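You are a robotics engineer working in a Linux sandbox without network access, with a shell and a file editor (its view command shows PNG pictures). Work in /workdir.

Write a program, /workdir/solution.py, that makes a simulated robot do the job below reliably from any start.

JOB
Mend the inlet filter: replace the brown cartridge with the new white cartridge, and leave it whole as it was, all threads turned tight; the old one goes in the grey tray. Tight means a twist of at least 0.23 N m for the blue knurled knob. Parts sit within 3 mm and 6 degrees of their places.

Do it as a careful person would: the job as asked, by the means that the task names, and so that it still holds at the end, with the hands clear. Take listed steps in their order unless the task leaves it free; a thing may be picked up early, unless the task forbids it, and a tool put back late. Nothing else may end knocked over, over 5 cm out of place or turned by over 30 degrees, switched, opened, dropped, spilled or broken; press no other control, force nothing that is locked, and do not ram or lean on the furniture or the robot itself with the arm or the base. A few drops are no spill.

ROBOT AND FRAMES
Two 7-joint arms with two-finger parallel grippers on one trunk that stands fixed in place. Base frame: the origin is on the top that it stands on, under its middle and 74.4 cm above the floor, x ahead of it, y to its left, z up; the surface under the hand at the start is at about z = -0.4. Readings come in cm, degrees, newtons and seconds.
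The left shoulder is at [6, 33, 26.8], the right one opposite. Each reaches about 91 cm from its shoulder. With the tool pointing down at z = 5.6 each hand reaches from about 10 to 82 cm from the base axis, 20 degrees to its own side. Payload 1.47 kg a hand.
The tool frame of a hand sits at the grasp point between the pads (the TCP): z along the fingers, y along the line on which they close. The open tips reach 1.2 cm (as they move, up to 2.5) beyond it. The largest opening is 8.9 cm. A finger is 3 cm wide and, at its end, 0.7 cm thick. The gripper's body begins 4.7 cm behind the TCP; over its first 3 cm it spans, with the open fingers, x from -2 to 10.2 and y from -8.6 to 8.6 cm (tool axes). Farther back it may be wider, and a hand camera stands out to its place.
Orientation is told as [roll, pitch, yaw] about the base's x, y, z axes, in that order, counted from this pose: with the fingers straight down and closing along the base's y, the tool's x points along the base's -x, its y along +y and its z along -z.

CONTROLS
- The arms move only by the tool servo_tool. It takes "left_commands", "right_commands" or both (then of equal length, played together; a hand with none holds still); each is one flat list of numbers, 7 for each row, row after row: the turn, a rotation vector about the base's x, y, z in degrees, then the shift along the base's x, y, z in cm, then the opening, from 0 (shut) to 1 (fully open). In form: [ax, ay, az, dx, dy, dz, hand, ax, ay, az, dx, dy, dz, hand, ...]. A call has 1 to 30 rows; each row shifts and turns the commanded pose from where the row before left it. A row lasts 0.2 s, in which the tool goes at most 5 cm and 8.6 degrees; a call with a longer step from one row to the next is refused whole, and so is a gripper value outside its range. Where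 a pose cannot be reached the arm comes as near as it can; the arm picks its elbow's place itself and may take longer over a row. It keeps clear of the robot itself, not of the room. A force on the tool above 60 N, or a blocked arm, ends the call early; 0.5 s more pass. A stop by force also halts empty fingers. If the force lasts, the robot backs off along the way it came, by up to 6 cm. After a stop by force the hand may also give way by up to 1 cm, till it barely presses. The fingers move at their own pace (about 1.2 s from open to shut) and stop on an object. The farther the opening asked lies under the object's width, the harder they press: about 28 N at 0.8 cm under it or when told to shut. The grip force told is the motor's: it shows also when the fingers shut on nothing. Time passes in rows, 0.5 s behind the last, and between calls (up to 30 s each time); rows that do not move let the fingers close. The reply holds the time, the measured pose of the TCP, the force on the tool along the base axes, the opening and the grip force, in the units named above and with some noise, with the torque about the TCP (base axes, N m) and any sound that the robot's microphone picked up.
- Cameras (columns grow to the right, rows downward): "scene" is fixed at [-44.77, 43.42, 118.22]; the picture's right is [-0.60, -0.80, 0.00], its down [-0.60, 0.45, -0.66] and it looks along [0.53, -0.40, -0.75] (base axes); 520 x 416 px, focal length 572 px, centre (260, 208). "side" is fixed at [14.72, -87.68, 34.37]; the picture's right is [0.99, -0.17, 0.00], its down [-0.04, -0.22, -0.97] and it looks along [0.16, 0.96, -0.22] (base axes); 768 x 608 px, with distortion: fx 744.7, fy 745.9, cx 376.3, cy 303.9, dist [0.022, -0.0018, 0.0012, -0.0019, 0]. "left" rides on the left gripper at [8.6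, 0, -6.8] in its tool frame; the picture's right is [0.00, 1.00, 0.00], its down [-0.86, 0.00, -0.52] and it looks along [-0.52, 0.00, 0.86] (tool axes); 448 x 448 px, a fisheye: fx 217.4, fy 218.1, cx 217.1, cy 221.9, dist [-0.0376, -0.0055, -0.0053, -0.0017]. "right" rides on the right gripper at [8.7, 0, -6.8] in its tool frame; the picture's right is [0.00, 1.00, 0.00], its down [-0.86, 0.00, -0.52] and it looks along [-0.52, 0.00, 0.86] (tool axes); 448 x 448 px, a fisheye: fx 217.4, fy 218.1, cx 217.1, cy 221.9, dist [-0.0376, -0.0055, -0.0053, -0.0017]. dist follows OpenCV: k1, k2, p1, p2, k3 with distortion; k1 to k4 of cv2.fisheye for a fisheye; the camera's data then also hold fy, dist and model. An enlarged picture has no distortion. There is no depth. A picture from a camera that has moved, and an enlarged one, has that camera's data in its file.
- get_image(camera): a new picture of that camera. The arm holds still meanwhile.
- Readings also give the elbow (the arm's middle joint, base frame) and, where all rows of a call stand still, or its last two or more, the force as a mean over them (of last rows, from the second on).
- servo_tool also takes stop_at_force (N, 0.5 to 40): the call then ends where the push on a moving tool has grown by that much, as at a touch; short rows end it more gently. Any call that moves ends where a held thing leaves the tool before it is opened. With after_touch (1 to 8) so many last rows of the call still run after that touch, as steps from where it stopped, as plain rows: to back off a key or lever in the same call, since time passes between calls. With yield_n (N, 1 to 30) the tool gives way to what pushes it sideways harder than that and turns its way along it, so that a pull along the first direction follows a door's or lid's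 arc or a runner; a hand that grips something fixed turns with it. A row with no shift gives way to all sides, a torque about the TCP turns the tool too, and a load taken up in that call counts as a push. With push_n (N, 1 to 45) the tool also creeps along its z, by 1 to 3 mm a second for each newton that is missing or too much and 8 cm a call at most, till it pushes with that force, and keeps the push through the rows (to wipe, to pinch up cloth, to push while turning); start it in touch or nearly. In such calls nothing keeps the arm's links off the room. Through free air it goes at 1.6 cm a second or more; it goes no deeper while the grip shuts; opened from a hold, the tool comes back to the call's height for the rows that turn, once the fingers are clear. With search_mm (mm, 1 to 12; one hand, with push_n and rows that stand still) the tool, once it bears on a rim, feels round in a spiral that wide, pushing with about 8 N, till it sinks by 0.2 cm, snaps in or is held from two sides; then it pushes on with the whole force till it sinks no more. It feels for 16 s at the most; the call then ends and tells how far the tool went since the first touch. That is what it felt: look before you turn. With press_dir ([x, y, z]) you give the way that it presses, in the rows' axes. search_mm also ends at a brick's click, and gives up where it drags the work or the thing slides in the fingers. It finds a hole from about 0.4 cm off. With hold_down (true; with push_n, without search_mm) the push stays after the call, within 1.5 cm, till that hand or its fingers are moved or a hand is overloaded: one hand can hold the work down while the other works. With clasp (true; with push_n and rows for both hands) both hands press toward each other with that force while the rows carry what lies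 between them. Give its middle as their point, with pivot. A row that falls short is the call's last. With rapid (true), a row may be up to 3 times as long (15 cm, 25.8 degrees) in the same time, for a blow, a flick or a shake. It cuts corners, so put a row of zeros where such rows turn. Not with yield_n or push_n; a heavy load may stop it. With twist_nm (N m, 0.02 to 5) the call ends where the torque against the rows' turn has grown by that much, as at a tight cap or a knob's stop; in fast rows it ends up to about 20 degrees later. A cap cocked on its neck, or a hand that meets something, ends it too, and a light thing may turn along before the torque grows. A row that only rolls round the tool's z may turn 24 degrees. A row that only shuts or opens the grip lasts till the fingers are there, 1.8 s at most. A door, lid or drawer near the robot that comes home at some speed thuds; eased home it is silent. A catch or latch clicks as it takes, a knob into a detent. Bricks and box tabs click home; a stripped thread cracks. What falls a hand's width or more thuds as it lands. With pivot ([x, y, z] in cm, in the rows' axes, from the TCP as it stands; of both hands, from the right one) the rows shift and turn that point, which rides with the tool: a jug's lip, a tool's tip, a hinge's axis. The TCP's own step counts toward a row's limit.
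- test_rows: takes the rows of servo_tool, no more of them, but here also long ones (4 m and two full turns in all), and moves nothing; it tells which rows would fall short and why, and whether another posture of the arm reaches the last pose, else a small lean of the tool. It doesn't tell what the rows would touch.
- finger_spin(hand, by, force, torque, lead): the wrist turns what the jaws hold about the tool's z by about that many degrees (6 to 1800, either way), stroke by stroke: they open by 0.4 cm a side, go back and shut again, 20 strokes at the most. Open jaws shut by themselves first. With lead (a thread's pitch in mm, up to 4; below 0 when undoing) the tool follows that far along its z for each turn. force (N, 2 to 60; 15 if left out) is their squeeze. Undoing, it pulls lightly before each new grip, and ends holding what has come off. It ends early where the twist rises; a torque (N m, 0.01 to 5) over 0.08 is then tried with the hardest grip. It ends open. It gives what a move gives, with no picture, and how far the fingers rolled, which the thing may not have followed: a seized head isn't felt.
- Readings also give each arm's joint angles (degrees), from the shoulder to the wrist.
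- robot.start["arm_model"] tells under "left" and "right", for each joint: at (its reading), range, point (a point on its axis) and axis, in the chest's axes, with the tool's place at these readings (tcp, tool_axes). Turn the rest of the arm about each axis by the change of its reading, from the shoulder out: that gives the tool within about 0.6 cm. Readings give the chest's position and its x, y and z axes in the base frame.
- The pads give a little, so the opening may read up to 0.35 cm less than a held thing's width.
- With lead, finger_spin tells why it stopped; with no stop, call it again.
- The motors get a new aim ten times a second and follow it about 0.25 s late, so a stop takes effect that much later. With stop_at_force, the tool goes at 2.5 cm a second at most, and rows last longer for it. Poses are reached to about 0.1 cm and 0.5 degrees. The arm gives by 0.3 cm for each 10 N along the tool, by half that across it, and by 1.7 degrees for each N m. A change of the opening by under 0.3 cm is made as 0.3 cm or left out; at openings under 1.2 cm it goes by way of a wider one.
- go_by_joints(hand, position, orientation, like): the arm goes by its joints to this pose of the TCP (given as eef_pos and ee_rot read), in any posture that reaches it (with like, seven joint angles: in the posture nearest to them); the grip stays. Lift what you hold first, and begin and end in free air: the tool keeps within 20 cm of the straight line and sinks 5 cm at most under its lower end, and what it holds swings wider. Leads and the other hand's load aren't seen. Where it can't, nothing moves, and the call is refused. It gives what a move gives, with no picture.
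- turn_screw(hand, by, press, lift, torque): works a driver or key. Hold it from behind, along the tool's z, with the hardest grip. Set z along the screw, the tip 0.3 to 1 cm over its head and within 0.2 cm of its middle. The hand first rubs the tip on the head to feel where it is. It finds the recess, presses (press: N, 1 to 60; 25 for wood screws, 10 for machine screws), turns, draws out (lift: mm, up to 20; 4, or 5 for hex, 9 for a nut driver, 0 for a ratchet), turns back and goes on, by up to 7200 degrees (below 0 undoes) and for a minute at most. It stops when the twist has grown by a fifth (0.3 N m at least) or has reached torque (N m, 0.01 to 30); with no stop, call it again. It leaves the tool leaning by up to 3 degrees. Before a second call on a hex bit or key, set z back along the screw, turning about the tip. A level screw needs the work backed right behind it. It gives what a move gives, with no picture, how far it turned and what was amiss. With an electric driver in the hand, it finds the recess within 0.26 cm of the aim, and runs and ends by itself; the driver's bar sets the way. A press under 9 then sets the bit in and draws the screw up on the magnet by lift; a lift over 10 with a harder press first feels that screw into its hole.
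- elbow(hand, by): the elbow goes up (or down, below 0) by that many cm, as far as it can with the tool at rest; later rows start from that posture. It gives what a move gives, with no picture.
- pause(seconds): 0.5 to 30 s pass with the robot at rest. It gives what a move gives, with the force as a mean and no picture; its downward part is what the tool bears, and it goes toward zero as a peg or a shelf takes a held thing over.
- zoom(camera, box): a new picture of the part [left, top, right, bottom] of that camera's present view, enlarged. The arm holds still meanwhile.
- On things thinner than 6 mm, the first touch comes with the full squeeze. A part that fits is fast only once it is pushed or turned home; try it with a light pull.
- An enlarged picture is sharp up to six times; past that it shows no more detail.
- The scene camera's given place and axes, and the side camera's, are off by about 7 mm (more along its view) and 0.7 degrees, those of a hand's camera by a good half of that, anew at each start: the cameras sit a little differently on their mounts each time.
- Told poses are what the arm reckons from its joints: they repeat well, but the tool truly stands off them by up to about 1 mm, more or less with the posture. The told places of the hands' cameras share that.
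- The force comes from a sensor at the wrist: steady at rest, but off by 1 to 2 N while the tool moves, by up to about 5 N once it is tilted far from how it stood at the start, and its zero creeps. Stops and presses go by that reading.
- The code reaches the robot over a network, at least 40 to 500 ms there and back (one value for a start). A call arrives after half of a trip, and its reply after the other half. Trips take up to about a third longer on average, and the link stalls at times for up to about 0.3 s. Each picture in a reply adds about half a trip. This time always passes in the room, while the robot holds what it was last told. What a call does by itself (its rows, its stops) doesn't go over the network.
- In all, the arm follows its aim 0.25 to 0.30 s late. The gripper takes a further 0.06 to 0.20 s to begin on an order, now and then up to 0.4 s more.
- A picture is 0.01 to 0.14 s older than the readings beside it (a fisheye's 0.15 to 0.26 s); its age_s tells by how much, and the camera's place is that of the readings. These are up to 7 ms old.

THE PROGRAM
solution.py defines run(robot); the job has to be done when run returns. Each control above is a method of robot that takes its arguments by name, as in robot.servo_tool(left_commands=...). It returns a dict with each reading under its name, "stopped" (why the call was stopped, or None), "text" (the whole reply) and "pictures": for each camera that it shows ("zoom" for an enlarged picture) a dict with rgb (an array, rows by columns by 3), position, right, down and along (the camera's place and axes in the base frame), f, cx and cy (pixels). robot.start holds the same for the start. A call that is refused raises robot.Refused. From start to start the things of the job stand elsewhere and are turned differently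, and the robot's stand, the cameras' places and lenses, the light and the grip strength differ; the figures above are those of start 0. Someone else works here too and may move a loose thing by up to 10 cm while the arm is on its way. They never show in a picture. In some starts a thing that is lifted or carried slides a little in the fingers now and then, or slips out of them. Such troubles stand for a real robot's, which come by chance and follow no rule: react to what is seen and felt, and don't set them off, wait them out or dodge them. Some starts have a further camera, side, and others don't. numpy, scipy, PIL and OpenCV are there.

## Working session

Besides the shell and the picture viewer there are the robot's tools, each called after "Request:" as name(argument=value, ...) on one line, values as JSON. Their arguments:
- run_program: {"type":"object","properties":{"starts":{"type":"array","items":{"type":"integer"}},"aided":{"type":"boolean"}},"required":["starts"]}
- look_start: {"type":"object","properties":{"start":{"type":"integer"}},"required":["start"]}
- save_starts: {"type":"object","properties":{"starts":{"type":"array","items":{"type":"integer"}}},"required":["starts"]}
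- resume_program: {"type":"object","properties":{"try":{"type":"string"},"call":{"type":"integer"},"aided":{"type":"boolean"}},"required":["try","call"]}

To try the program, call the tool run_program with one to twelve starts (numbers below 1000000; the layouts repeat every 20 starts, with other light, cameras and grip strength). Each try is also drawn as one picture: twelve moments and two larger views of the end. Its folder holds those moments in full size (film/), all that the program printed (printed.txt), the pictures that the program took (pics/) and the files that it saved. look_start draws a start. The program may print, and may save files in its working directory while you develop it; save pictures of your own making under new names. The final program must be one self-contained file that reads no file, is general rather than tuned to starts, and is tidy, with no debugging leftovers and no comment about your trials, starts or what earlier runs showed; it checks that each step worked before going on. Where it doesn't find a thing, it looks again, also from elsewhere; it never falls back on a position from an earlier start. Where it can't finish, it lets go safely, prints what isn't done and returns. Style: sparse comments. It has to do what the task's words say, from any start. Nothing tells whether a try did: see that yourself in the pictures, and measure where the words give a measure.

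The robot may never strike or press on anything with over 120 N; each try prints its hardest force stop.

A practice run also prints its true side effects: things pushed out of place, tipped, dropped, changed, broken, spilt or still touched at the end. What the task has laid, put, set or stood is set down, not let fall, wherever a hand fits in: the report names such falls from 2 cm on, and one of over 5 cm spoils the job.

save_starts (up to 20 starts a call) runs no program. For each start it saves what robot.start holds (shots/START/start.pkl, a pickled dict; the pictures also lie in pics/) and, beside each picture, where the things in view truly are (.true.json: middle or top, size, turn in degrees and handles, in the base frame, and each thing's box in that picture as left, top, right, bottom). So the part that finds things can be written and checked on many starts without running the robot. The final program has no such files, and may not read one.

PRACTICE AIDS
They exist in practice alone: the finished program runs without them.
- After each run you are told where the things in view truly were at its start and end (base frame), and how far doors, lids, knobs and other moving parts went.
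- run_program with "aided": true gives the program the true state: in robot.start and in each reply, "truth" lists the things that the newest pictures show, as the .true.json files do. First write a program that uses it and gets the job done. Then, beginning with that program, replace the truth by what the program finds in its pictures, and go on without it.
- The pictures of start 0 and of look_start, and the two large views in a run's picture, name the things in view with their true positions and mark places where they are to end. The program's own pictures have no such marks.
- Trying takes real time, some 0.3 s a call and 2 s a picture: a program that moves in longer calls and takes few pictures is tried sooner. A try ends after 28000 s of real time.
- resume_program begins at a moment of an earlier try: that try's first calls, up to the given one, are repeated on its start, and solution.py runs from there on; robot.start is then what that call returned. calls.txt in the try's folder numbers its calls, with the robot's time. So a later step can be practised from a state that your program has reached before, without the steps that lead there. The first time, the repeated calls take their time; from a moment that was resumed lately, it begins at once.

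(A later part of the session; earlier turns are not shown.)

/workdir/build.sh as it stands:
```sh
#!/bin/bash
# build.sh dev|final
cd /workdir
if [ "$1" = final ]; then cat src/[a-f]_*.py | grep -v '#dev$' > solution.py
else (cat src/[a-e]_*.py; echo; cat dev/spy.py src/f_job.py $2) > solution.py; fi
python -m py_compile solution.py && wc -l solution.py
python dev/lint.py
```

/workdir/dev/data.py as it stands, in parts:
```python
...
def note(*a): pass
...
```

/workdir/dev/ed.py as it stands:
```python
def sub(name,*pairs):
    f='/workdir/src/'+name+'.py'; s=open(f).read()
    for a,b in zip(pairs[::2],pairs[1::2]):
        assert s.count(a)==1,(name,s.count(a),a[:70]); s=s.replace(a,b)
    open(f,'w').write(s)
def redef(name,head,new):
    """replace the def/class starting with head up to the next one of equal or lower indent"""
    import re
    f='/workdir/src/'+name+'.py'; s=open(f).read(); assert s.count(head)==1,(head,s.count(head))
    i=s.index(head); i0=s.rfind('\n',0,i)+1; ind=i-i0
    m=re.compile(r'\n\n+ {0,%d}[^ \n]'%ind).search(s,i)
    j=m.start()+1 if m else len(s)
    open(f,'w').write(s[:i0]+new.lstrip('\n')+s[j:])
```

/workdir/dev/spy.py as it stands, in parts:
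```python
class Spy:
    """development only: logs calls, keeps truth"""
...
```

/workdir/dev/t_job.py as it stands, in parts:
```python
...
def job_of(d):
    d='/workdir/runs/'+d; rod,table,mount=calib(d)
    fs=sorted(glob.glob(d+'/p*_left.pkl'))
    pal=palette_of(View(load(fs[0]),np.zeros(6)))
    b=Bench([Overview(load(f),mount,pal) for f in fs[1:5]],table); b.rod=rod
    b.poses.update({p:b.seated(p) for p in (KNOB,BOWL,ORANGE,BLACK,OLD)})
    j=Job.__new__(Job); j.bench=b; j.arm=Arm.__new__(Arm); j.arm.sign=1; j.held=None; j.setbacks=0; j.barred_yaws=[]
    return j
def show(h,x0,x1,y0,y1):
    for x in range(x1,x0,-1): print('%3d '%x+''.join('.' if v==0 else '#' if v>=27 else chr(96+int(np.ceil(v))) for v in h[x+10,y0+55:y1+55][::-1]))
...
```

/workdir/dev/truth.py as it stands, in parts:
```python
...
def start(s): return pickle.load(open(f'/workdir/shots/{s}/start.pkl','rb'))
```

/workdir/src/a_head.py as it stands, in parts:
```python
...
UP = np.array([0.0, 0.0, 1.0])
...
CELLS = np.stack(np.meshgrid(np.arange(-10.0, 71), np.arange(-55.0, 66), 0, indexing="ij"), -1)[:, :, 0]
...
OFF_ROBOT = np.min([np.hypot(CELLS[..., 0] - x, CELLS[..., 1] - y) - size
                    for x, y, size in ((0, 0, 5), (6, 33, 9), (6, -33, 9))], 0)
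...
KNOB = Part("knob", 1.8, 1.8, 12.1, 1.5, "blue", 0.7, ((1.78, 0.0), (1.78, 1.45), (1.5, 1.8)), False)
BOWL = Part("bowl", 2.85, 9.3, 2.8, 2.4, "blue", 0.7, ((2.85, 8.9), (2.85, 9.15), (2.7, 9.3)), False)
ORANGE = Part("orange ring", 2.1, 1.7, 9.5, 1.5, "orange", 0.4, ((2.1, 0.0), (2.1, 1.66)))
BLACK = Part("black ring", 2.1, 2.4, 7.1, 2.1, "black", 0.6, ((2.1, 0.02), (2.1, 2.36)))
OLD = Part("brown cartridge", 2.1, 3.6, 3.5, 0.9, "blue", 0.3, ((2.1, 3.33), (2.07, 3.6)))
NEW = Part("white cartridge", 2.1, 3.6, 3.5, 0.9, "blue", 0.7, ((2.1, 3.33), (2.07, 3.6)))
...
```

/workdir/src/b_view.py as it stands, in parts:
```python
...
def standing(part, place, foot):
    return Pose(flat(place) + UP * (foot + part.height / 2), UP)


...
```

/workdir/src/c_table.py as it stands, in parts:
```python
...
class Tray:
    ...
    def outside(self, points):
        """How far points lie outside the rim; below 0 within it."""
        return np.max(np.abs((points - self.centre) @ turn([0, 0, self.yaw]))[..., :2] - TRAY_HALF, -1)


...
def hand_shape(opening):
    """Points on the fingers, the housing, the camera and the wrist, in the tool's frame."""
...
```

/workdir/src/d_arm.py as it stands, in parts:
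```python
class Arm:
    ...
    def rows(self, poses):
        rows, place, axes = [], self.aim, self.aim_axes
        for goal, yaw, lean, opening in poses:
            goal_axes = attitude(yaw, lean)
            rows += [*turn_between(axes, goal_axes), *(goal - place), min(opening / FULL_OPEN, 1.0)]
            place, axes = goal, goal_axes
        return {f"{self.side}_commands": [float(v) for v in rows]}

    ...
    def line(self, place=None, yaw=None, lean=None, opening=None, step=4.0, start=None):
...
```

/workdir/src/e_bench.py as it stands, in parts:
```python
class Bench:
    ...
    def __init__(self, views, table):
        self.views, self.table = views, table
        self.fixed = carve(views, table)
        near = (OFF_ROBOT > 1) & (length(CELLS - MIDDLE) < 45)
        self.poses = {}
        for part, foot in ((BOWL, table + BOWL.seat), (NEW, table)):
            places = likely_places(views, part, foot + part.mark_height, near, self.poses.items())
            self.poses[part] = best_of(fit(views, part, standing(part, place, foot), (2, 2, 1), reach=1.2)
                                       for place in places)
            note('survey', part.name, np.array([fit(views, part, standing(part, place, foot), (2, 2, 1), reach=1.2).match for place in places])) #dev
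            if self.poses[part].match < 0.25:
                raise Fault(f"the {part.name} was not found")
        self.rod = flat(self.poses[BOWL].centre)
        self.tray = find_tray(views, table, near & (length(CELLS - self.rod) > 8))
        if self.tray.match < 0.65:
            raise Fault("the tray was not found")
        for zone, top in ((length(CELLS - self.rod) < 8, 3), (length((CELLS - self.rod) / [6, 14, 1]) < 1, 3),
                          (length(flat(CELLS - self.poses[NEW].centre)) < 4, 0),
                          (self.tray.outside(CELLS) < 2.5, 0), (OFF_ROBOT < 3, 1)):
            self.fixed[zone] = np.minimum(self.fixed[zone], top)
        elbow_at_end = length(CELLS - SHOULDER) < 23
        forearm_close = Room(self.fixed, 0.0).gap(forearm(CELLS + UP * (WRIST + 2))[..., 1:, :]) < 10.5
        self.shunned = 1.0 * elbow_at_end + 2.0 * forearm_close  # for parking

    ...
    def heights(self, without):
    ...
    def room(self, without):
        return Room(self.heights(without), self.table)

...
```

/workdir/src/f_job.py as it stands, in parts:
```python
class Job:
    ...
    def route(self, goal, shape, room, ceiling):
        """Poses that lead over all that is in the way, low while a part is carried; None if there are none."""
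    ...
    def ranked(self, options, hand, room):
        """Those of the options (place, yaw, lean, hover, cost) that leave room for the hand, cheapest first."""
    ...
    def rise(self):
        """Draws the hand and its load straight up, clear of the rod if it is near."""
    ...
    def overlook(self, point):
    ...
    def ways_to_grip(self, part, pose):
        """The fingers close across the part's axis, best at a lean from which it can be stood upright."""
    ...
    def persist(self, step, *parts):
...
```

Request:
run_program(starts=[500,501,502,503,504,505,506,507,508,509])

```text
start 500: the program ran to its end; ended at 739 s after 371 calls; force stops 0; side effects: none; picture: runs/043_start500/film.png
truly, at the start (base frame, cm): white cartridge middle [13.1, -2.1, 1.4], turned -14.0 degrees; black carbon ring middle [20.9, 8.9, 7.9], turned -83.0 degrees; orange softener ring middle [20.9, 8.9, 9.9], turned -83.0 degrees; clear filter bowl middle [20.9, 8.9, 7.0], turned -83.0 degrees; blue knurled knob middle [20.9, 8.9, 12.6], turned 143.0 degrees; brown cartridge middle [20.9, 8.9, 4.9], turned -83.0 degrees; scrap top [26.7, -22.6, 0.0], turned -83.0 degrees; leaflet middle [55.5, 21.9, 12.8], turned -76.0 degrees; grey tray middle [26.7, -22.6, 1.1], turned -83.0 degrees
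truly, at the end (base frame, cm): white cartridge middle [20.9, 8.9, 4.9], turned -15.0 degrees; black carbon ring middle [20.9, 8.9, 7.9], turned -38.0 degrees; orange softener ring middle [20.9, 9.0, 9.9], turned -83.0 degrees; clear filter bowl middle [21.0, 8.9, 7.0], turned -83.0 degrees; blue knurled knob middle [20.9, 8.9, 12.6], turned -56.0 degrees; brown cartridge middle [27.2, -22.9, 1.8], turned -83.0 degrees; scrap top [26.7, -22.6, 0.0], turned -83.0 degrees; grey tray middle [26.7, -22.6, 1.1], turned -83.0 degrees; leaflet middle [55.5, 21.9, 12.8], turned -76.0 degrees
The knob took a twist of 0.45 N m, 0.70 at the peak.
Done.

start 501: the program ran to its end; ended at 459 s after 266 calls; force stops 0; side effects: none; picture: runs/043_start501/film.png
truly, at the start (base frame, cm): white cartridge middle [7.3, -7.4, 1.3], turned -131.0 degrees; black carbon ring middle [19.2, 5.8, 7.8], turned -84.0 degrees; orange softener ring middle [19.2, 5.8, 9.8], turned -84.0 degrees; clear filter bowl middle [19.2, 5.8, 6.9], turned -84.0 degrees; blue knurled knob middle [19.2, 5.8, 12.5], turned -84.0 degrees; brown cartridge middle [19.2, 5.8, 4.8], turned -84.0 degrees; scrap top [31.5, -17.0, -0.1], turned 159.0 degrees; grey tray middle [31.5, -17.0, 1.0], turned 159.0 degrees; leaflet middle [58.2, -1.3, 12.8], turned -84.0 degrees
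truly, at the end (base frame, cm): white cartridge middle [-1.1, -10.2, 1.3], turned -128.0 degrees; black carbon ring middle [17.0, -10.0, 0.7], turned -129.0 degrees; orange softener ring middle [28.0, -2.1, 0.3], turned -129.0 degrees; clear filter bowl middle [28.1, 16.0, 4.1], turned -84.0 degrees; blue knurled knob middle [30.9, 5.9, 0.4], turned -34.0 degrees; brown cartridge middle [30.9, -17.0, 1.7], turned -83.0 degrees; scrap top [31.5, -17.0, -0.1], turned 159.0 degrees; grey tray middle [31.5, -17.0, 1.0], turned 159.0 degrees; leaflet middle [58.2, -1.3, 12.8], turned -84.0 degrees
Stopped, as there is no clear way. Not done: put on the white cartridge; put on the black ring; put on the orange ring; put on the bowl; screw the knob tight; have the brown cartridge in the tray.

start 502: the program ran to its end; ended at 655 s after 360 calls; force stops 0; side effects: none; picture: runs/043_start502/film.png
truly, at the start (base frame, cm): white cartridge middle [13.5, -2.9, 1.3], turned 114.0 degrees; black carbon ring middle [15.5, 14.6, 7.8], turned -87.0 degrees; orange softener ring middle [15.5, 14.6, 9.9], turned -87.0 degrees; clear filter bowl middle [15.5, 14.6, 7.0], turned -87.0 degrees; blue knurled knob middle [15.5, 14.6, 12.8], turned -149.0 degrees; brown cartridge middle [15.5, 14.6, 4.8], turned -87.0 degrees; scrap top [19.4, -17.3, -0.1], turned -87.0 degrees; leaflet middle [41.0, 24.6, 12.8], turned -106.0 degrees; grey tray middle [19.4, -17.3, 1.0], turned -87.0 degrees
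truly, at the end (base frame, cm): white cartridge middle [15.5, 14.5, 4.8], turned 114.0 degrees; black carbon ring middle [15.5, 14.6, 7.8], turned -88.0 degrees; orange softener ring middle [15.5, 14.5, 9.9], turned -87.0 degrees; clear filter bowl middle [15.5, 14.5, 7.0], turned -87.0 degrees; blue knurled knob middle [15.5, 14.6, 12.5], turned -3.0 degrees; brown cartridge middle [20.1, -17.0, 1.7], turned -86.0 degrees; scrap top [19.4, -17.3, -0.1], turned -87.0 degrees; leaflet middle [41.0, 24.6, 12.8], turned -106.0 degrees; grey tray middle [19.4, -17.3, 1.0], turned -87.0 degrees
The knob took a twist of 0.46 N m, 0.53 at the peak.
Done.

start 503: the program ran to its end; ended at 762 s after 394 calls; force stops 0; side effects: none; picture: runs/043_start503/film.png
truly, at the start (base frame, cm): white cartridge middle [36.5, 10.7, 1.6], turned -46.0 degrees; black carbon ring middle [19.2, 14.9, 8.1], turned -85.0 degrees; orange softener ring middle [19.2, 14.9, 10.2], turned -85.0 degrees; clear filter bowl middle [19.2, 14.9, 7.3], turned -85.0 degrees; blue knurled knob middle [19.2, 14.9, 13.0], turned 34.0 degrees; brown cartridge middle [19.2, 14.9, 5.1], turned -85.0 degrees; scrap top [24.3, -16.7, 0.2], turned -85.0 degrees; leaflet middle [57.7, 6.0, 13.1], turned -82.0 degrees; grey tray middle [24.3, -16.7, 1.3], turned -85.0 degrees
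truly, at the end (base frame, cm): white cartridge middle [19.3, 14.9, 5.1], turned -45.0 degrees; black carbon ring middle [19.3, 14.9, 8.1], turned -87.0 degrees; orange softener ring middle [19.2, 14.9, 10.2], turned -85.0 degrees; clear filter bowl middle [19.2, 14.9, 7.3], turned -84.0 degrees; blue knurled knob middle [19.2, 14.9, 12.8], turned -14.0 degrees; brown cartridge middle [24.0, -17.1, 2.0], turned -85.0 degrees; scrap top [24.3, -16.7, 0.2], turned -85.0 degrees; grey tray middle [24.3, -16.7, 1.3], turned -85.0 degrees; leaflet middle [57.7, 6.0, 13.1], turned -82.0 degrees
The knob took a twist of 0.36 N m, 0.59 at the peak.
Done.

start 504: the program ran to its end; ended at 681 s after 373 calls; force stops 0; side effects: none; picture: runs/043_start504/film.png
truly, at the start (base frame, cm): white cartridge middle [33.9, 11.6, 0.9], turned 82.0 degrees; black carbon ring middle [19.8, 10.2, 7.4], turned -95.0 degrees; orange softener ring middle [19.8, 10.2, 9.4], turned -95.0 degrees; clear filter bowl middle [19.8, 10.2, 6.5], turned -95.0 degrees; blue knurled knob middle [19.8, 10.2, 12.1], turned -95.0 degrees; brown cartridge middle [19.8, 10.2, 4.4], turned -95.0 degrees; scrap top [19.0, -21.8, -0.5], turned -95.0 degrees; leaflet middle [53.1, -0.6, 12.3], turned -91.0 degrees
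truly, at the end (base frame, cm): white cartridge middle [19.8, 10.2, 4.4], turned 81.0 degrees; black carbon ring middle [19.8, 10.2, 7.4], turned -50.0 degrees; orange softener ring middle [19.8, 10.2, 9.4], turned -95.0 degrees; clear filter bowl middle [19.8, 10.2, 6.5], turned -51.0 degrees; blue knurled knob middle [19.8, 10.2, 12.1], turned -118.0 degrees; brown cartridge middle [18.9, -21.9, 1.3], turned -100.0 degrees; scrap top [19.0, -21.8, -0.5], turned -95.0 degrees; leaflet middle [53.1, -0.6, 12.3], turned -91.0 degrees; grey tray middle [19.0, -21.8, 0.6], turned -95.0 degrees
The knob took a twist of 0.70 N m, 0.79 at the peak.
Done.

start 505: the program ran to its end; ended at 726 s after 399 calls; force stops 0; side effects: none; picture: runs/043_start505/film.png
truly, at the start (base frame, cm): white cartridge middle [27.3, 2.7, 1.6], turned 75.0 degrees; black carbon ring middle [24.4, 18.4, 8.1], turned -94.0 degrees; orange softener ring middle [24.4, 18.4, 10.2], turned -94.0 degrees; clear filter bowl middle [24.4, 18.4, 7.3], turned -94.0 degrees; blue knurled knob middle [24.4, 18.4, 12.9], turned 44.0 degrees; brown cartridge middle [24.4, 18.4, 5.1], turned -94.0 degrees; scrap top [24.1, -13.7, 0.2], turned -94.0 degrees; leaflet middle [49.3, 12.7, 13.1], turned -97.0 degrees; grey tray middle [24.1, -13.7, 1.3], turned -94.0 degrees
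truly, at the end (base frame, cm): white cartridge middle [24.3, 18.3, 5.1], turned 75.0 degrees; black carbon ring middle [24.4, 18.4, 8.1], turned -94.0 degrees; orange softener ring middle [24.4, 18.3, 10.2], turned -94.0 degrees; clear filter bowl middle [24.4, 18.4, 7.3], turned -92.0 degrees; blue knurled knob middle [24.4, 18.4, 12.8], turned 46.0 degrees; brown cartridge middle [24.0, -14.1, 2.0], turned -94.0 degrees; scrap top [24.1, -13.7, 0.2], turned -94.0 degrees; leaflet middle [49.3, 12.7, 13.1], turned -97.0 degrees; grey tray middle [24.1, -13.7, 1.3], turned -94.0 degrees
The knob took a twist of 0.40 N m, 0.42 at the peak.
Done.

start 506: the program ran to its end; ended at 681 s after 384 calls; force stops 0; side effects: none; picture: runs/043_start506/film.png
truly, at the start (base frame, cm): white cartridge middle [11.1, 16.8, 1.7], turned -143.0 degrees; black carbon ring middle [23.8, 12.1, 8.2], turned -89.0 degrees; orange softener ring middle [23.8, 12.1, 10.2], turned -89.0 degrees; clear filter bowl middle [23.8, 12.1, 7.3], turned -89.0 degrees; blue knurled knob middle [23.8, 12.1, 12.9], turned -89.0 degrees; brown cartridge middle [23.8, 12.1, 5.2], turned -89.0 degrees; scrap top [26.3, -19.9, 0.3], turned -89.0 degrees; leaflet middle [53.9, 8.9, 13.1], turned -75.0 degrees; grey tray middle [26.3, -19.9, 1.4], turned -89.0 degrees
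truly, at the end (base frame, cm): white cartridge middle [23.8, 12.0, 5.2], turned -143.0 degrees; black carbon ring middle [23.8, 12.0, 8.2], turned -90.0 degrees; orange softener ring middle [23.8, 12.1, 10.2], turned -90.0 degrees; clear filter bowl middle [23.8, 12.1, 7.3], turned -89.0 degrees; blue knurled knob middle [23.8, 12.1, 12.9], turned -96.0 degrees; brown cartridge middle [26.0, -20.1, 2.1], turned -89.0 degrees; scrap top [26.3, -19.9, 0.3], turned -89.0 degrees; leaflet middle [53.9, 8.9, 13.1], turned -75.0 degrees; grey tray middle [26.3, -19.9, 1.4], turned -89.0 degrees
The knob took a twist of 0.38 N m, 0.53 at the peak.
Done.

start 507: the program ran to its end; ended at 667 s after 371 calls; force stops 0; side effects: none; picture: runs/043_start507/film.png
truly, at the start (base frame, cm): white cartridge middle [10.0, 6.2, 1.1], turned 34.0 degrees; black carbon ring middle [18.8, 17.1, 7.6], turned -97.0 degrees; orange softener ring middle [18.8, 17.1, 9.6], turned -97.0 degrees; clear filter bowl middle [18.8, 17.1, 6.7], turned -97.0 degrees; blue knurled knob middle [18.8, 17.1, 12.3], turned 115.0 degrees; brown cartridge middle [18.8, 17.1, 4.6], turned -97.0 degrees; scrap top [17.0, -14.9, -0.3], turned -97.0 degrees; leaflet middle [44.7, 27.5, 12.5], turned -83.0 degrees
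truly, at the end (base frame, cm): white cartridge middle [18.8, 17.1, 4.6], turned 34.0 degrees; black carbon ring middle [18.7, 17.1, 7.6], turned -96.0 degrees; orange softener ring middle [18.9, 17.1, 9.6], turned -82.0 degrees; clear filter bowl middle [18.8, 17.1, 6.7], turned -97.0 degrees; blue knurled knob middle [18.8, 17.1, 12.3], turned -68.0 degrees; brown cartridge middle [17.0, -14.9, 1.5], turned -97.0 degrees; scrap top [17.0, -15.0, -0.3], turned -97.0 degrees; grey tray middle [17.0, -15.0, 0.8], turned -97.0 degrees; leaflet middle [44.7, 27.5, 12.5], turned -83.0 degrees
The knob took a twist of 0.44 N m, 0.47 at the peak.
Done.

start 508: the program ran to its end; ended at 764 s after 379 calls; force stops 0; side effects: none; picture: runs/043_start508/film.png
truly, at the start (base frame, cm): white cartridge middle [24.8, -1.8, 1.8], turned 19.0 degrees; black carbon ring middle [27.1, 18.1, 8.3], turned -96.0 degrees; orange softener ring middle [27.1, 18.1, 10.3], turned -96.0 degrees; clear filter bowl middle [27.1, 18.1, 7.4], turned -96.0 degrees; blue knurled knob middle [27.1, 18.1, 13.1], turned 64.0 degrees; brown cartridge middle [27.1, 18.1, 5.3], turned -96.0 degrees; scrap top [25.5, -13.9, 0.4], turned -96.0 degrees; leaflet middle [59.9, 14.7, 13.3], turned -88.0 degrees; grey tray middle [25.5, -13.9, 1.5], turned -96.0 degrees
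truly, at the end (base frame, cm): white cartridge middle [27.1, 18.0, 5.3], turned 18.0 degrees; black carbon ring middle [27.1, 18.0, 8.3], turned -96.0 degrees; orange softener ring middle [27.1, 18.1, 10.3], turned -95.0 degrees; clear filter bowl middle [27.1, 18.1, 7.4], turned -97.0 degrees; blue knurled knob middle [27.1, 18.1, 13.0], turned 57.0 degrees; brown cartridge middle [26.0, -14.1, 2.2], turned -100.0 degrees; scrap top [25.5, -13.9, 0.4], turned -96.0 degrees; grey tray middle [25.5, -13.9, 1.5], turned -96.0 degrees; leaflet middle [59.9, 14.7, 13.3], turned -88.0 degrees
The knob took a twist of 0.39 N m, 0.62 at the peak.
Done.

start 509: the program ran to its end; ended at 637 s after 368 calls; force stops 0; side effects: none; picture: runs/043_start509/film.png
truly, at the start (base frame, cm): white cartridge middle [23.8, -1.5, 1.5], turned 64.0 degrees; black carbon ring middle [22.3, 13.4, 8.0], turned -90.0 degrees; orange softener ring middle [22.3, 13.4, 10.0], turned -90.0 degrees; clear filter bowl middle [22.3, 13.4, 7.1], turned -90.0 degrees; blue knurled knob middle [22.3, 13.4, 12.8], turned -132.0 degrees; brown cartridge middle [22.3, 13.4, 5.0], turned -90.0 degrees; scrap top [24.4, -18.6, 0.1], turned -90.0 degrees; leaflet middle [46.8, 1.2, 12.9], turned -75.0 degrees; grey tray middle [24.4, -18.6, 1.2], turned -90.0 degrees
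truly, at the end (base frame, cm): white cartridge middle [22.4, 13.4, 5.0], turned 34.0 degrees; black carbon ring middle [22.3, 13.3, 8.0], turned -99.0 degrees; orange softener ring middle [22.3, 13.3, 10.0], turned -75.0 degrees; clear filter bowl middle [22.3, 13.3, 7.1], turned -89.0 degrees; blue knurled knob middle [22.3, 13.4, 12.7], turned 41.0 degrees; brown cartridge middle [24.1, -19.0, 1.9], turned -90.0 degrees; scrap top [24.4, -18.6, 0.1], turned -90.0 degrees; leaflet middle [46.8, 1.2, 12.9], turned -75.0 degrees; grey tray middle [24.4, -18.6, 1.2], turned -90.0 degrees
The knob took a twist of 0.67 N m, 0.71 at the peak.
Done.
```

View /workdir/runs/043_start501/film.png

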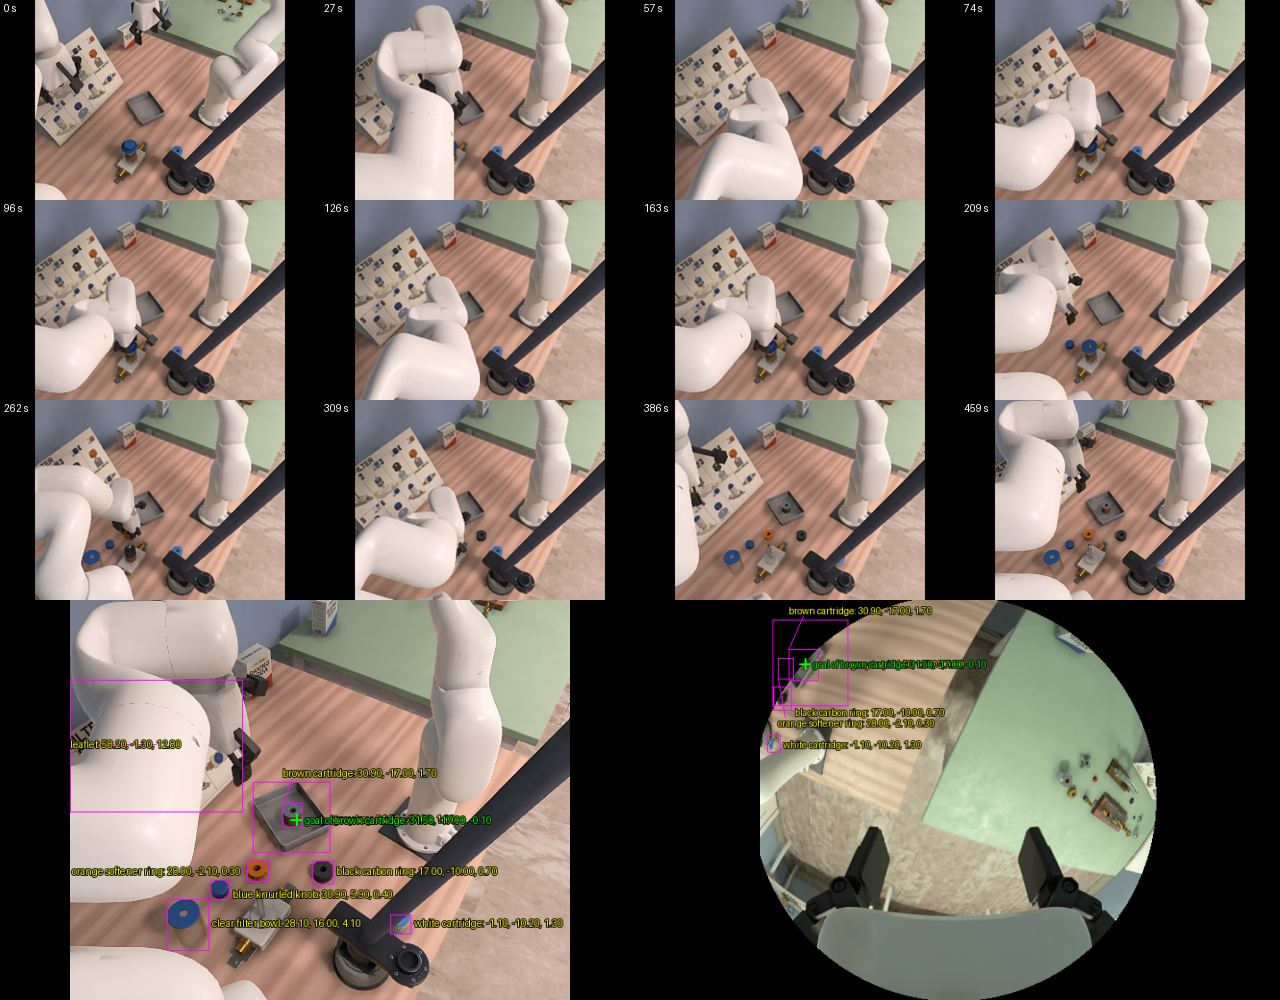

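```bash
cd /workdir/runs && sed -n '195,232p' 043_start501/calls.txt | cut -c1-170; cd ../dev; cat > t_l1.py <<'E'
from t_job import *
j=job_of('042_start301'); b=j.bench
show(b.heights(None),-10,25,-40,20)
E
python t_l1.py
```

```text
195 340.3 s zoom
196 340.7 s test_rows
197 344.1 s servo_tool
198 344.3 s zoom
199 345.6 s pause
200 347.3 s servo_tool
201 347.6 s test_rows
202 351.5 s servo_tool
203 351.7 s get_image
204 352.1 s zoom
205 354.6 s servo_tool
206 357.8 s go_by_joints
207 358.9 s pause
208 360.3 s servo_tool
209 360.5 s test_rows
210 364.8 s servo_tool
211 365.0 s get_image
212 365.4 s zoom
213 367.9 s servo_tool
214 371.1 s go_by_joints
215 372.3 s pause
216 373.6 s servo_tool
217 373.8 s test_rows
218 378.8 s servo_tool
219 378.9 s get_image
220 379.3 s zoom
221 381.8 s servo_tool
222 385.9 s go_by_joints
223 387.1 s pause
224 388.4 s servo_tool
225 388.6 s test_rows
226 392.9 s servo_tool
227 393.1 s get_image
228 393.5 s zoom
229 396.0 s servo_tool
230 399.2 s go_by_joints
231 400.4 s pause
232 401.6 s servo_tool
 25 ..............................ccc.......c...................
 24 .................................ccc...c....................
 23 ...................................ccc.c....................
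 22 .........cccmcmmccb..................ccc....................
 21 ........cccmnnnmccccccc.....................................
 20 ......ccccclnnnnmcccccc.....................................
 19 ....ccccccmnnnnnmcaaaca.....................................
 18 ....cccccccmnnnnmc..........................................
 17 ......bccccmmnnmcc..........................................
 16 ........bcccbmmaa...........................................
 15 ............................................................
 14 ............................................................
 13 ..............................................aaaaaaaaaaaa..
 12 ..............................................aaaaaaaaaaaaa.
 11 ..............................................aaaaaaaaaaaaa.
 10 ..............................................aaaaaaaaaaaaa.
  9 ........................dddd..................aaaaaaaaaaaaa.
  8 ........................ddddd.................aaaaaaaaaaaaa.
  7 ........................dd.dd.................aaaaaaaaaaaaa.
  6 ........................ddddd.................aaaaaaaaaaaaa.
  5 ................aaaa.....dd...................aaaaaaaaaaaaaa
  4 ...............aaaaaaaaa......................aaaaaaaaaaaaaa
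  3 ..............aaaaaaaaaa......................aaaaaaaaaaaaaa
  2 ..............aaaaaaaaaa......................aaaaaaaaaaaaaa
  1 .............aaaaaaaaaaa.....................aaaaaaaaaaaaaaa
  0 .............aaaaaaaaaaa.....................aaaaaaaaaaaaaaa
 -1 .............aaaaaaaaaaa.....................aaaaaaaaaaaaaaa
 -2 .............aaaaaaaaaaa.....................aaaaaaaaaaaaaaa
 -3 .........accaaaaaaaaaaaa.......#db...........aaaaaaaaaaaaaaa
 -4 .........acd#aaaaaaaaaaaaa######db............aaaaaaaaaaaaa#
 -5 .........ac##aaaaaaaaaaaaa#######b..............aaaaaaaaa###
 -6 .........a####aaaaaaaaaaa########b.................#########
 -7 .........#######aaaaaaa##########b.................#########
 -8 .........########################b.................#########
 -9 ...###############################...............###########
```

```bash
cd /workdir/dev && python - <<'E'
from ed import *
sub('e_bench','(self.tray.outside(CELLS) < 2.5, 0), (OFF_ROBOT < 3, 1)):','(self.tray.outside(CELLS) < 2.5, 0), ((OFF_ROBOT < 3) | (CELLS[..., 0] < 0), 1)):')
E
cat > reach.py <<'E'


def run(robot):
    """practice only: asks which places the hand could grip at"""
    robot = Spy(robot); job = Job(robot)
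    for s in (job.prepare, job.survey, job.gauge): job.persist(s)
    arm, bench = job.arm, job.bench
    job.rise()
    for p in (KNOB, BOWL, ORANGE, BLACK, OLD): del bench.poses[p]
    k = int(abs(robot.start['left_eef_pos'][0]) * 1000)
    cells = GRID[0] if bench.rod[1] < 8 else GRID[1] if bench.rod[0] < 24.5 else GRID[2]
    for x, y in cells:
        pose = standing(NEW, np.array([x, y, 0.]), bench.table); bench.poses[NEW] = pose
        try: job.overlook(pose.centre)
        except Fault as f: note('CELL', x, y, 'overlook', f); continue
        bench.poses[NEW] = pose
        hand = hand_shape(6.0); opts = job.ranked(job.ways_to_grip(NEW, pose), hand, bench.room(NEW)); room = bench.room(None)
        got = None; why = ''
        for i, (place, yaw, lean, hover, c) in enumerate(opts):
            poses = job.route((place + UP * hover, yaw, lean, 6.0), hand, room, 24)
            if not poses: continue
            poses = poses + arm.line(place, start=poses[-1]); stride = -(-len(poses) // 29)
            text = robot.test_rows(**arm.rows(poses[::stride] + poses[-1:]))['text']
            if 'every row' in text: got = (i, round(yaw), lean, round(c)); break
            why = why or text[:260]
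        note('CELL', x, y, len(opts), got, why)
GRID = [[(-1, -10), (-2, -14), (3, -9), (4, -17), (8, -20), (0, -8), (7, 0), (6, -5)],
        [(8, 24), (3, 22), (13, 24), (16, 28), (8, 20), (2, 16), (12, 20), (18, 33)],
        [(0, 8), (-1, 12), (4, 7), (4, 11), (7, 3), (8, 16), (16, 40), (20, 26)]]
E
cd ..; ./build.sh dev dev/reach.py; grep -h REVIEW runs/*/notes.log | grep -v tray | cut -c1-120 | awk '{$1="";print}' | sort | uniq | tail -40
```

```text
1354 solution.py
 REVIEW bowl [23.93 23.92 4.09] [26.84 30.6 4.08] 1.0 ([26.9, 30.6, 4.2], 0)
 REVIEW bowl [28.98 1.94 3.65] [26.18 -7.41 3.65] 1.0 ([26.3, -7.4, 3.7], 0)
 REVIEW bowl [31.27 -1.91 4.48] [30.73 3.09 4.48] 1.0 ([30.7, 3.0, 4.5], 0)
 REVIEW bowl [33.97 26.9 4.39] [35.66 26.92 4.39] 1.0 ([35.7, 26.8, 4.5], 0)
 REVIEW bowl [33.97 5.89 8.19] [34.01 5.92 4.12] 0.97 ([34.0, 6.0, 4.1], 0)
 REVIEW brown cartridge [15.9 2.1 6.2] [8.49 4.27 1.49] 1.0 ([15.9, 2.1, 6.2], 55)
 REVIEW brown cartridge [24.92 23.52 16.07] [30.46 26.16 1.54] 1.0 ([30.4, 26.2, 1.6], 180)
 REVIEW brown cartridge [26.16 14.54 15.97] [25.04 16.55 1.46] 0.9 ([25.0, 16.6, 1.6], 0)
 REVIEW knob [15.19 12.06 0.74] [18.48 7.26 0.64] 1.0 ([18.4, 7.2, 0.7], 0)
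 REVIEW knob [20.22 16.63 15.34] [17.47 16.11 0.64] 1.0 ([20.2, 16.6, 15.4], 0)
 REVIEW knob [20.48 19.97 14.64] [27.48 18.85 0.11] 1.0 ([27.2, 18.8, 0.2], 180)
 REVIEW knob [21. 1.07 0.35] [22. -5.95 0.35] 0.97 ([22.1, -5.9, 0.4], 0)
 REVIEW knob [21.37 7.94 15.01] [25.13 1.77 0.31] 0.95 ([21.3, 7.9, 15.2], 0)
 REVIEW knob [21.94 16.88 15.35] [24.01 20.33 0.65] 0.86 ([24.1, 20.3, 0.7], 180)
 REVIEW knob [23.1 20. 5.4] [28.52 13.28 0.31] 1.0 ([23.1, 20.0, 5.4], 55)
 REVIEW knob [25.02 7.25 15.01] [33.14 -0.11 0.38] 1.0 ([25.1, 7.2, 15.3], 0)
 REVIEW knob [28.46 9.76 15.27] [37.31 10.97 0.73] 1.0 ([37.3, 10.9, 0.8], 180)
 REVIEW knob [30.8 3.03 0.39] [33.84 -0.07 0.39] 1.0 ([33.8, -0.1, 0.5], 0)
 REVIEW knob [32.1 15. 0.7] [33.12 14.05 0.59] 1.0 ([33.0, 14.1, 0.7], 180)
 REVIEW knob [33.66 8.83 14.74] [43.73 6.48 0.82] 1.0
 REVIEW knob [33.91 5.98 0.8 ] [39.11 3.83 0.8 ] 1.0 ([38.9, 3.7, 0.8], 0)
 REVIEW knob [34.85 13.17 0.01] [37.84 19.74 0.01] 0.93 ([37.8, 19.5, 0.1], 0)
 REVIEW knob [35.05 1.02 0.38] [40.06 -3.84 0.38] 0.99 ([40.0, -3.7, 0.5], 0)
 REVIEW knob [36.96 9.07 0.83] [38.05 7.58 0.83] 1.0 ([38.0, 7.6, 0.8], 0)
 REVIEW knob [37.17 9.01 0.8 ] [37.34 12.27 0.8 ] 1.0 ([37.3, 12.1, 0.8], 0)
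 REVIEW orange ring [13.81 10.83 0.32] [10.21 15.7 0.32] 1.0 ([10.2, 15.8, 0.3], 0)
 REVIEW orange ring [19.06 13.33 14.97] [ 9.53 11.19 0.43] 0.99 ([9.6, 11.3, 0.5], 0)
 REVIEW orange ring [19.68 9.82 14.86] [24.16 9.26 0.3 ] 0.85 ([24.0, 9.3, 0.4], 180)
 REVIEW orange ring [32.07 9.99 0.59] [33.61 19.72 0.59] 1.0 ([33.5, 19.6, 0.7], 0)
 REVIEW orange ring [32.98 6.05 0.27] [42.13 3.06 0.27] 1.0 ([42.0, 3.1, 0.3], 0)
 REVIEW white cartridge [ 7.22 -7.5 1.22] [ 6.01 -7. 1.22] 1.0 ([5.9, -7.2, 1.3], 0)
 REVIEW white cartridge [ 7.25 -6.79 1.2 ] [-1. -9.66 1.2 ] 1.0 ([-0.9, -9.8, 1.3], 0)
 REVIEW white cartridge [11.89 1.98 1.22] [10.3 0.01 1.22] 0.99 ([10.3, 0.0, 1.3], 0)
 REVIEW white cartridge [13.28 -2.68 1.25] [12.19 -4.21 1.25] 1.0 ([12.2, -4.2, 1.3], 0)
 REVIEW white cartridge [13.67 -2.96 1.29] [10. 2.21 1.29] 1.0 ([9.8, 2.2, 1.3], 0)
 REVIEW white cartridge [14.87 12.53 0.81] [18.86 20.37 0.81] 1.0 ([18.8, 20.3, 0.9], 0)
 REVIEW white cartridge [23.26 -8.97 0.79] [ 16.7 -14.81 0.79] 1.0 ([16.7, -14.6, 0.8], 0)
 REVIEW white cartridge [24.97 -0.99 6.46] [26.95 1.56 1.53] 1.0 ([26.8, 1.5, 1.6], 0)
 REVIEW white cartridge [25.33 25.83 6.45] [24.47 25.19 1.54] 1.0 ([24.4, 25.1, 1.6], 0)
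 REVIEW white cartridge [26.43 7.97 15.38] [31.57 7.56 0.81] 1.0 ([26.5, 8.0, 15.5], 0)
```

Request:
run_program(starts=[1,6,10], aided=true)

```text
start 1: the program ran to its end; ended at 101 s after 184 calls; force stops 0; side effects: none; picture: runs/044_start1/film.png
truly, at the start (base frame, cm): white cartridge middle [7.3, -7.4, 1.3], turned -131.0 degrees; black carbon ring middle [19.2, 5.8, 7.8], turned -84.0 degrees; orange softener ring middle [19.2, 5.8, 9.8], turned -84.0 degrees; clear filter bowl middle [19.2, 5.8, 6.9], turned -84.0 degrees; blue knurled knob middle [19.2, 5.8, 12.5], turned -84.0 degrees; brown cartridge middle [19.2, 5.8, 4.8], turned -84.0 degrees; scrap top [31.5, -17.0, -0.1], turned 159.0 degrees; leaflet middle [58.2, -1.3, 12.8], turned -84.0 degrees; grey tray middle [31.5, -17.0, 1.0], turned 159.0 degrees
truly, at the end (base frame, cm): white cartridge middle [7.3, -7.4, 1.3], turned -131.0 degrees; black carbon ring middle [19.2, 5.8, 7.8], turned -84.0 degrees; orange softener ring middle [19.2, 5.8, 9.8], turned -84.0 degrees; clear filter bowl middle [19.2, 5.8, 6.9], turned -84.0 degrees; blue knurled knob middle [19.2, 5.8, 12.5], turned -84.0 degrees; brown cartridge middle [19.2, 5.8, 4.8], turned -84.0 degrees; scrap top [31.5, -17.0, -0.1], turned 159.0 degrees; grey tray middle [31.5, -17.0, 1.0], turned 159.0 degrees

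start 6: the program ran to its end; ended at 95 s after 351 calls; force stops 0; side effects: none; picture: runs/044_start6/film.png
truly, at the start (base frame, cm): white cartridge middle [11.1, 16.8, 1.7], turned -143.0 degrees; black carbon ring middle [23.8, 12.1, 8.2], turned -89.0 degrees; orange softener ring middle [23.8, 12.1, 10.2], turned -89.0 degrees; clear filter bowl middle [23.8, 12.1, 7.3], turned -89.0 degrees; blue knurled knob middle [23.8, 12.1, 12.9], turned -89.0 degrees; brown cartridge middle [23.8, 12.1, 5.2], turned -89.0 degrees; scrap top [26.3, -19.9, 0.3], turned -89.0 degrees; leaflet middle [53.9, 8.9, 13.1], turned -75.0 degrees; grey tray middle [26.3, -19.9, 1.4], turned -89.0 degrees
truly, at the end (base frame, cm): white cartridge middle [11.1, 16.8, 1.7], turned -143.0 degrees; black carbon ring middle [23.8, 12.1, 8.2], turned -89.0 degrees; orange softener ring middle [23.8, 12.1, 10.2], turned -89.0 degrees; clear filter bowl middle [23.8, 12.1, 7.3], turned -89.0 degrees; blue knurled knob middle [23.8, 12.1, 12.9], turned -89.0 degrees; brown cartridge middle [23.8, 12.1, 5.2], turned -89.0 degrees; scrap top [26.3, -19.9, 0.3], turned -89.0 degrees; leaflet middle [53.9, 8.9, 13.1], turned -75.0 degrees

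start 10: the program ran to its end; ended at 130 s after 134 calls; force stops 0; side effects: none; picture: runs/044_start10/film.png
truly, at the start (base frame, cm): white cartridge middle [12.4, 4.2, 1.7], turned 33.0 degrees; black carbon ring middle [25.3, 9.0, 8.2], turned -93.0 degrees; orange softener ring middle [25.3, 9.0, 10.3], turned -93.0 degrees; clear filter bowl middle [25.3, 9.0, 7.4], turned -93.0 degrees; blue knurled knob middle [25.3, 9.0, 13.0], turned 154.0 degrees; brown cartridge middle [25.3, 9.0, 5.2], turned -93.0 degrees; scrap top [25.9, -23.0, 0.3], turned -93.0 degrees; grey tray middle [25.9, -23.0, 1.4], turned -93.0 degrees; leaflet middle [60.7, 18.4, 13.2], turned -112.0 degrees
truly, at the end (base frame, cm): white cartridge middle [12.4, 4.2, 1.7], turned 33.0 degrees; black carbon ring middle [25.3, 9.0, 8.2], turned -93.0 degrees; orange softener ring middle [25.3, 9.0, 10.3], turned -93.0 degrees; clear filter bowl middle [25.3, 9.0, 7.4], turned -93.0 degrees; blue knurled knob middle [25.3, 9.0, 13.0], turned 154.0 degrees; brown cartridge middle [25.3, 9.0, 5.2], turned -93.0 degrees; scrap top [25.9, -23.0, 0.3], turned -93.0 degrees; leaflet middle [60.7, 18.4, 13.2], turned -112.0 degrees
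```

```bash
cd /workdir/runs && grep -h CELL 044*/notes.log | cut -c1-260
```

```text
29 CELL -1 -10 overlook stopped in row 9 (left hand): the arm was blocked (arm near the robot's body); the commanded pose is now the measured one
39 CELL -2 -14 119 (0, 90, 0.0, 0) 
44 CELL 3 -9 118 (0, 90, 0.0, 0) 
100 CELL 4 -17 120 (41, -45, 18.0, 8) left hand would fall short: row 9, 10, 11, 12, 13, 14 (row 9: the arm would meet the other arm; short by 0.4 cm and 7.0 degrees; no clear posture reaches the last pose from here; it does with the tool turned by [-11.0, -11
159 CELL 8 -20 117 (44, -60, 18.0, 8) left hand would fall short: row 4, 5, 6, 7, 8, 9, 10, 11, 12, 13, 14 (row 4: the arm would meet the other arm; short by 0.9 cm and 3.0 degrees; no clear posture reaches the last pose from here; it does with the tool turned
163 CELL 0 -8 120 (0, 90, 0.0, 0) 
177 CELL 7 0 114 (10, 165, 0.0, 1) left hand would fall short: row 4, 5, 6, 7, 8, 9, 10 (row 4: the arm would meet the robot's body; short by 0.9 cm and 0.0 degrees; no clear posture reaches the last pose from here)
184 CELL 6 -5 117 (3, 120, 0.0, 1) left hand would fall short: row 10 (row 10: the arm would meet the robot's body; short by 1.8 cm and 0.0 degrees; no clear posture reaches the last pose from here; it does with the tool turned by [0.0, 30.0, 0.0] degrees abou
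34 CELL 0 8 119 (4, 120, 0.0, 1) left hand would fall short: row 6, 7, 8, 9, 10 (row 6: the arm would meet the robot's body; short by 1.7 cm and 0.0 degrees; no clear posture reaches the last pose from here; it does with the tool turned by [-30.0, 0.0, 0.0] de
40 CELL -1 12 120 (2, 105, 0.0, 0) left hand would fall short: row 5, 6, 7, 8, 9, 10 (row 5: the arm would meet the robot's body; short by 1.0 cm and 0.0 degrees; no clear posture reaches the last pose from here; it does with the tool turned by [-11.0, -11.0, 
44 CELL 4 7 119 (0, 90, 0.0, 0) 
48 CELL 4 11 119 (0, 90, 0.0, 0) 
57 CELL 7 3 120 (5, 45, 0.0, 1) left hand would fall short: row 7, 8, 9, 10 (row 7: the arm would meet the robot's body; short by 0.4 cm and 0.0 degrees; no clear posture reaches the last pose from here)
61 CELL 8 16 118 (0, 90, 0.0, 0) 
106 CELL 16 40 119 (23, 195, 18.0, 8) left hand would fall short: row 3, 4, 5, 6, 7, 8, 9, 10, 11, 12 (row 3: the arm would meet the robot's body; short by 0.3 cm and 1.0 degrees; no clear posture reaches the last pose from here)
134 CELL 20 26 117 (24, 90, 18.0, 6) left hand would fall short: row 10 (row 10: joint 2, 4 at its end (1 is at the shoulder); short by 2.3 cm and 0.0 degrees; another posture of the arm reaches the last pose)
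58 CELL 8 24 120 (21, 90, 18.0, 7) left hand would fall short: row 2, 3, 4, 5, 6, 7, 8, 9, 10 (row 2: the arm would meet the robot's body; short by 0.5 cm and 0.0 degrees; no clear posture reaches the last pose from here; it does with the tool turned by [21.0,
134 CELL 3 22 119 (72, 90, 28.0, 69) left hand would fall short: row 2, 3, 4, 5, 6, 7, 8, 9, 10 (row 2: the arm would meet the robot's body; short by 2.0 cm and 0.0 degrees; no clear posture reaches the last pose from here; it does with the tool turned by [11.
168 CELL 13 24 116 (21, 105, 18.0, 6) left hand would fall short: row 8, 9, 10, 11, 12 (row 8: the arm would meet the robot's body; short by 0.7 cm and 6.0 degrees; no clear posture reaches the last pose from here; it does with the tool turned by [-11.0, 11.0,
246 CELL 16 28 114 (72, 165, 28.0, 71) left hand would fall short: row 2, 3, 4, 5, 6, 7, 8, 9, 10, 11, 12, 13, 14, 15, 16 (row 2: the arm would meet the robot's body; short by 0.7 cm and 5.0 degrees; no clear posture reaches the last pose from here)
281 CELL 8 20 117 (24, 90, 18.0, 6) left hand would fall short: row 8, 9, 10 (row 8: joint 2, 4 at its end (1 is at the shoulder); short by 1.6 cm and 0.0 degrees; another posture of the arm reaches the last pose)
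285 CELL 2 16 119 (0, 90, 0.0, 0) 
313 CELL 12 20 114 (24, 90, 18.0, 6) left hand would fall short: row 9, 10 (row 9: joint 2, 4 at its end (1 is at the shoulder); short by 2.4 cm and 0.0 degrees; another posture of the arm reaches the last pose)
351 CELL 18 33 116 (24, 180, 18.0, 8) left hand would fall short: row 5, 6, 7, 8, 9, 10, 11, 12 (row 5: the arm would meet the robot's body; short by 0.8 cm and 2.0 degrees; no clear posture reaches the last pose from here)
```

```bash
cd /workdir && grep -E '^(2[6-9]|3[0-3]) ' runs/044_start1/calls.log | cut -c1-420; ./build.sh dev
```

```text
26 servo_tool 4 15 t 52.7 [19.26, 5.79, 16.12] [0.2, 0.1, 9.7] F [0.2, -0.4, 0.2] T [0.05, 0.02, -0.01] w 4.55 0.1 E [-0. 40. 55.] J7 -111.1  
27 test_rows {'left_commands': 16} left hand would fall short: row 13 (row 13: the arm would meet the other arm; short by 0.6 cm and 1.0 degrees;
28 test_rows {'left_commands': 13} every row is in reach
29 servo_tool 12 t 56.0 [5.36, -5.04, 16.44] [0.4, 0.0, 34.3] F [0.6, -0.2, 0.7] T [0.03, 0.07, 0.0] w 8.88 0.0 E [ 2. 34. 56.] J7 -62.8 stopped in row 9 (left hand): the arm was blocked (arm near the robot's bod {'stops so far': 1}
30 test_rows {'left_commands': 12} left hand would fall short: row 3, 4, 5, 6, 7, 8, 9 (row 3: the arm would meet the robot's body; short by 1.4 
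31 test_rows {'left_commands': 8} left hand would fall short: row 2, 3, 4, 5 (row 2: the arm would meet the robot's body; short by 0.8 cm and 1.
32 test_rows {'left_commands': 19} left hand would fall short: row 3, 4, 5, 6, 7, 8, 9, 10, 11, 12, 13, 14, 15, 16 (row 3: the arm would meet the
33 test_rows {'left_commands': 9} left hand would fall short: row 6 (row 6: the arm would meet the other arm; short by 2.3 cm and 5.0 degrees; n
1325 solution.py
```

Request:
run_program(starts=[501,301], aided=true)

```text
start 501: the program ran to its end; ended at 702 s after 390 calls; force stops 0; side effects: none; picture: runs/045_start501/film.png
truly, at the start (base frame, cm): white cartridge middle [7.3, -7.4, 1.3], turned -131.0 degrees; black carbon ring middle [19.2, 5.8, 7.8], turned -84.0 degrees; orange softener ring middle [19.2, 5.8, 9.8], turned -84.0 degrees; clear filter bowl middle [19.2, 5.8, 6.9], turned -84.0 degrees; blue knurled knob middle [19.2, 5.8, 12.5], turned -84.0 degrees; brown cartridge middle [19.2, 5.8, 4.8], turned -84.0 degrees; scrap top [31.5, -17.0, -0.1], turned 159.0 degrees; grey tray middle [31.5, -17.0, 1.0], turned 159.0 degrees; leaflet middle [58.2, -1.3, 12.8], turned -84.0 degrees
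truly, at the end (base frame, cm): white cartridge middle [19.2, 5.8, 4.8], turned -131.0 degrees; black carbon ring middle [19.2, 5.8, 7.8], turned -89.0 degrees; orange softener ring middle [19.2, 5.8, 9.8], turned -84.0 degrees; clear filter bowl middle [19.2, 5.7, 6.9], turned -83.0 degrees; blue knurled knob middle [19.2, 5.8, 12.5], turned 89.0 degrees; brown cartridge middle [31.1, -16.9, 1.7], turned -84.0 degrees; scrap top [31.5, -17.0, -0.1], turned 159.0 degrees; grey tray middle [31.5, -17.0, 1.0], turned 159.0 degrees; leaflet middle [58.2, -1.3, 12.8], turned -84.0 degrees
The knob took a twist of 0.53 N m, 0.82 at the peak.
Done.

start 301: the program ran to its end; ended at 677 s after 389 calls; force stops 0; side effects: none; picture: runs/045_start301/film.png
truly, at the start (base frame, cm): white cartridge middle [7.3, -7.4, 1.3], turned -131.0 degrees; black carbon ring middle [19.2, 5.8, 7.8], turned -84.0 degrees; orange softener ring middle [19.2, 5.8, 9.8], turned -84.0 degrees; clear filter bowl middle [19.2, 5.8, 6.9], turned -84.0 degrees; blue knurled knob middle [19.2, 5.8, 12.5], turned -84.0 degrees; brown cartridge middle [19.2, 5.8, 4.8], turned -84.0 degrees; scrap top [31.5, -17.0, -0.1], turned 159.0 degrees; leaflet middle [58.2, -1.3, 12.8], turned -84.0 degrees; grey tray middle [31.5, -17.0, 1.0], turned 159.0 degrees
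truly, at the end (base frame, cm): white cartridge middle [19.2, 5.8, 4.8], turned -131.0 degrees; black carbon ring middle [19.2, 5.8, 7.8], turned -85.0 degrees; orange softener ring middle [19.2, 5.8, 9.8], turned -86.0 degrees; clear filter bowl middle [19.2, 5.8, 6.9], turned -83.0 degrees; blue knurled knob middle [19.2, 5.8, 12.5], turned 11.0 degrees; brown cartridge middle [31.1, -17.0, 1.7], turned -83.0 degrees; scrap top [31.5, -17.0, -0.1], turned 159.0 degrees; grey tray middle [31.5, -17.0, 1.0], turned 159.0 degrees; leaflet middle [58.2, -1.3, 12.8], turned -84.0 degrees
The knob took a twist of 0.43 N m, 0.47 at the peak.
Done.
```

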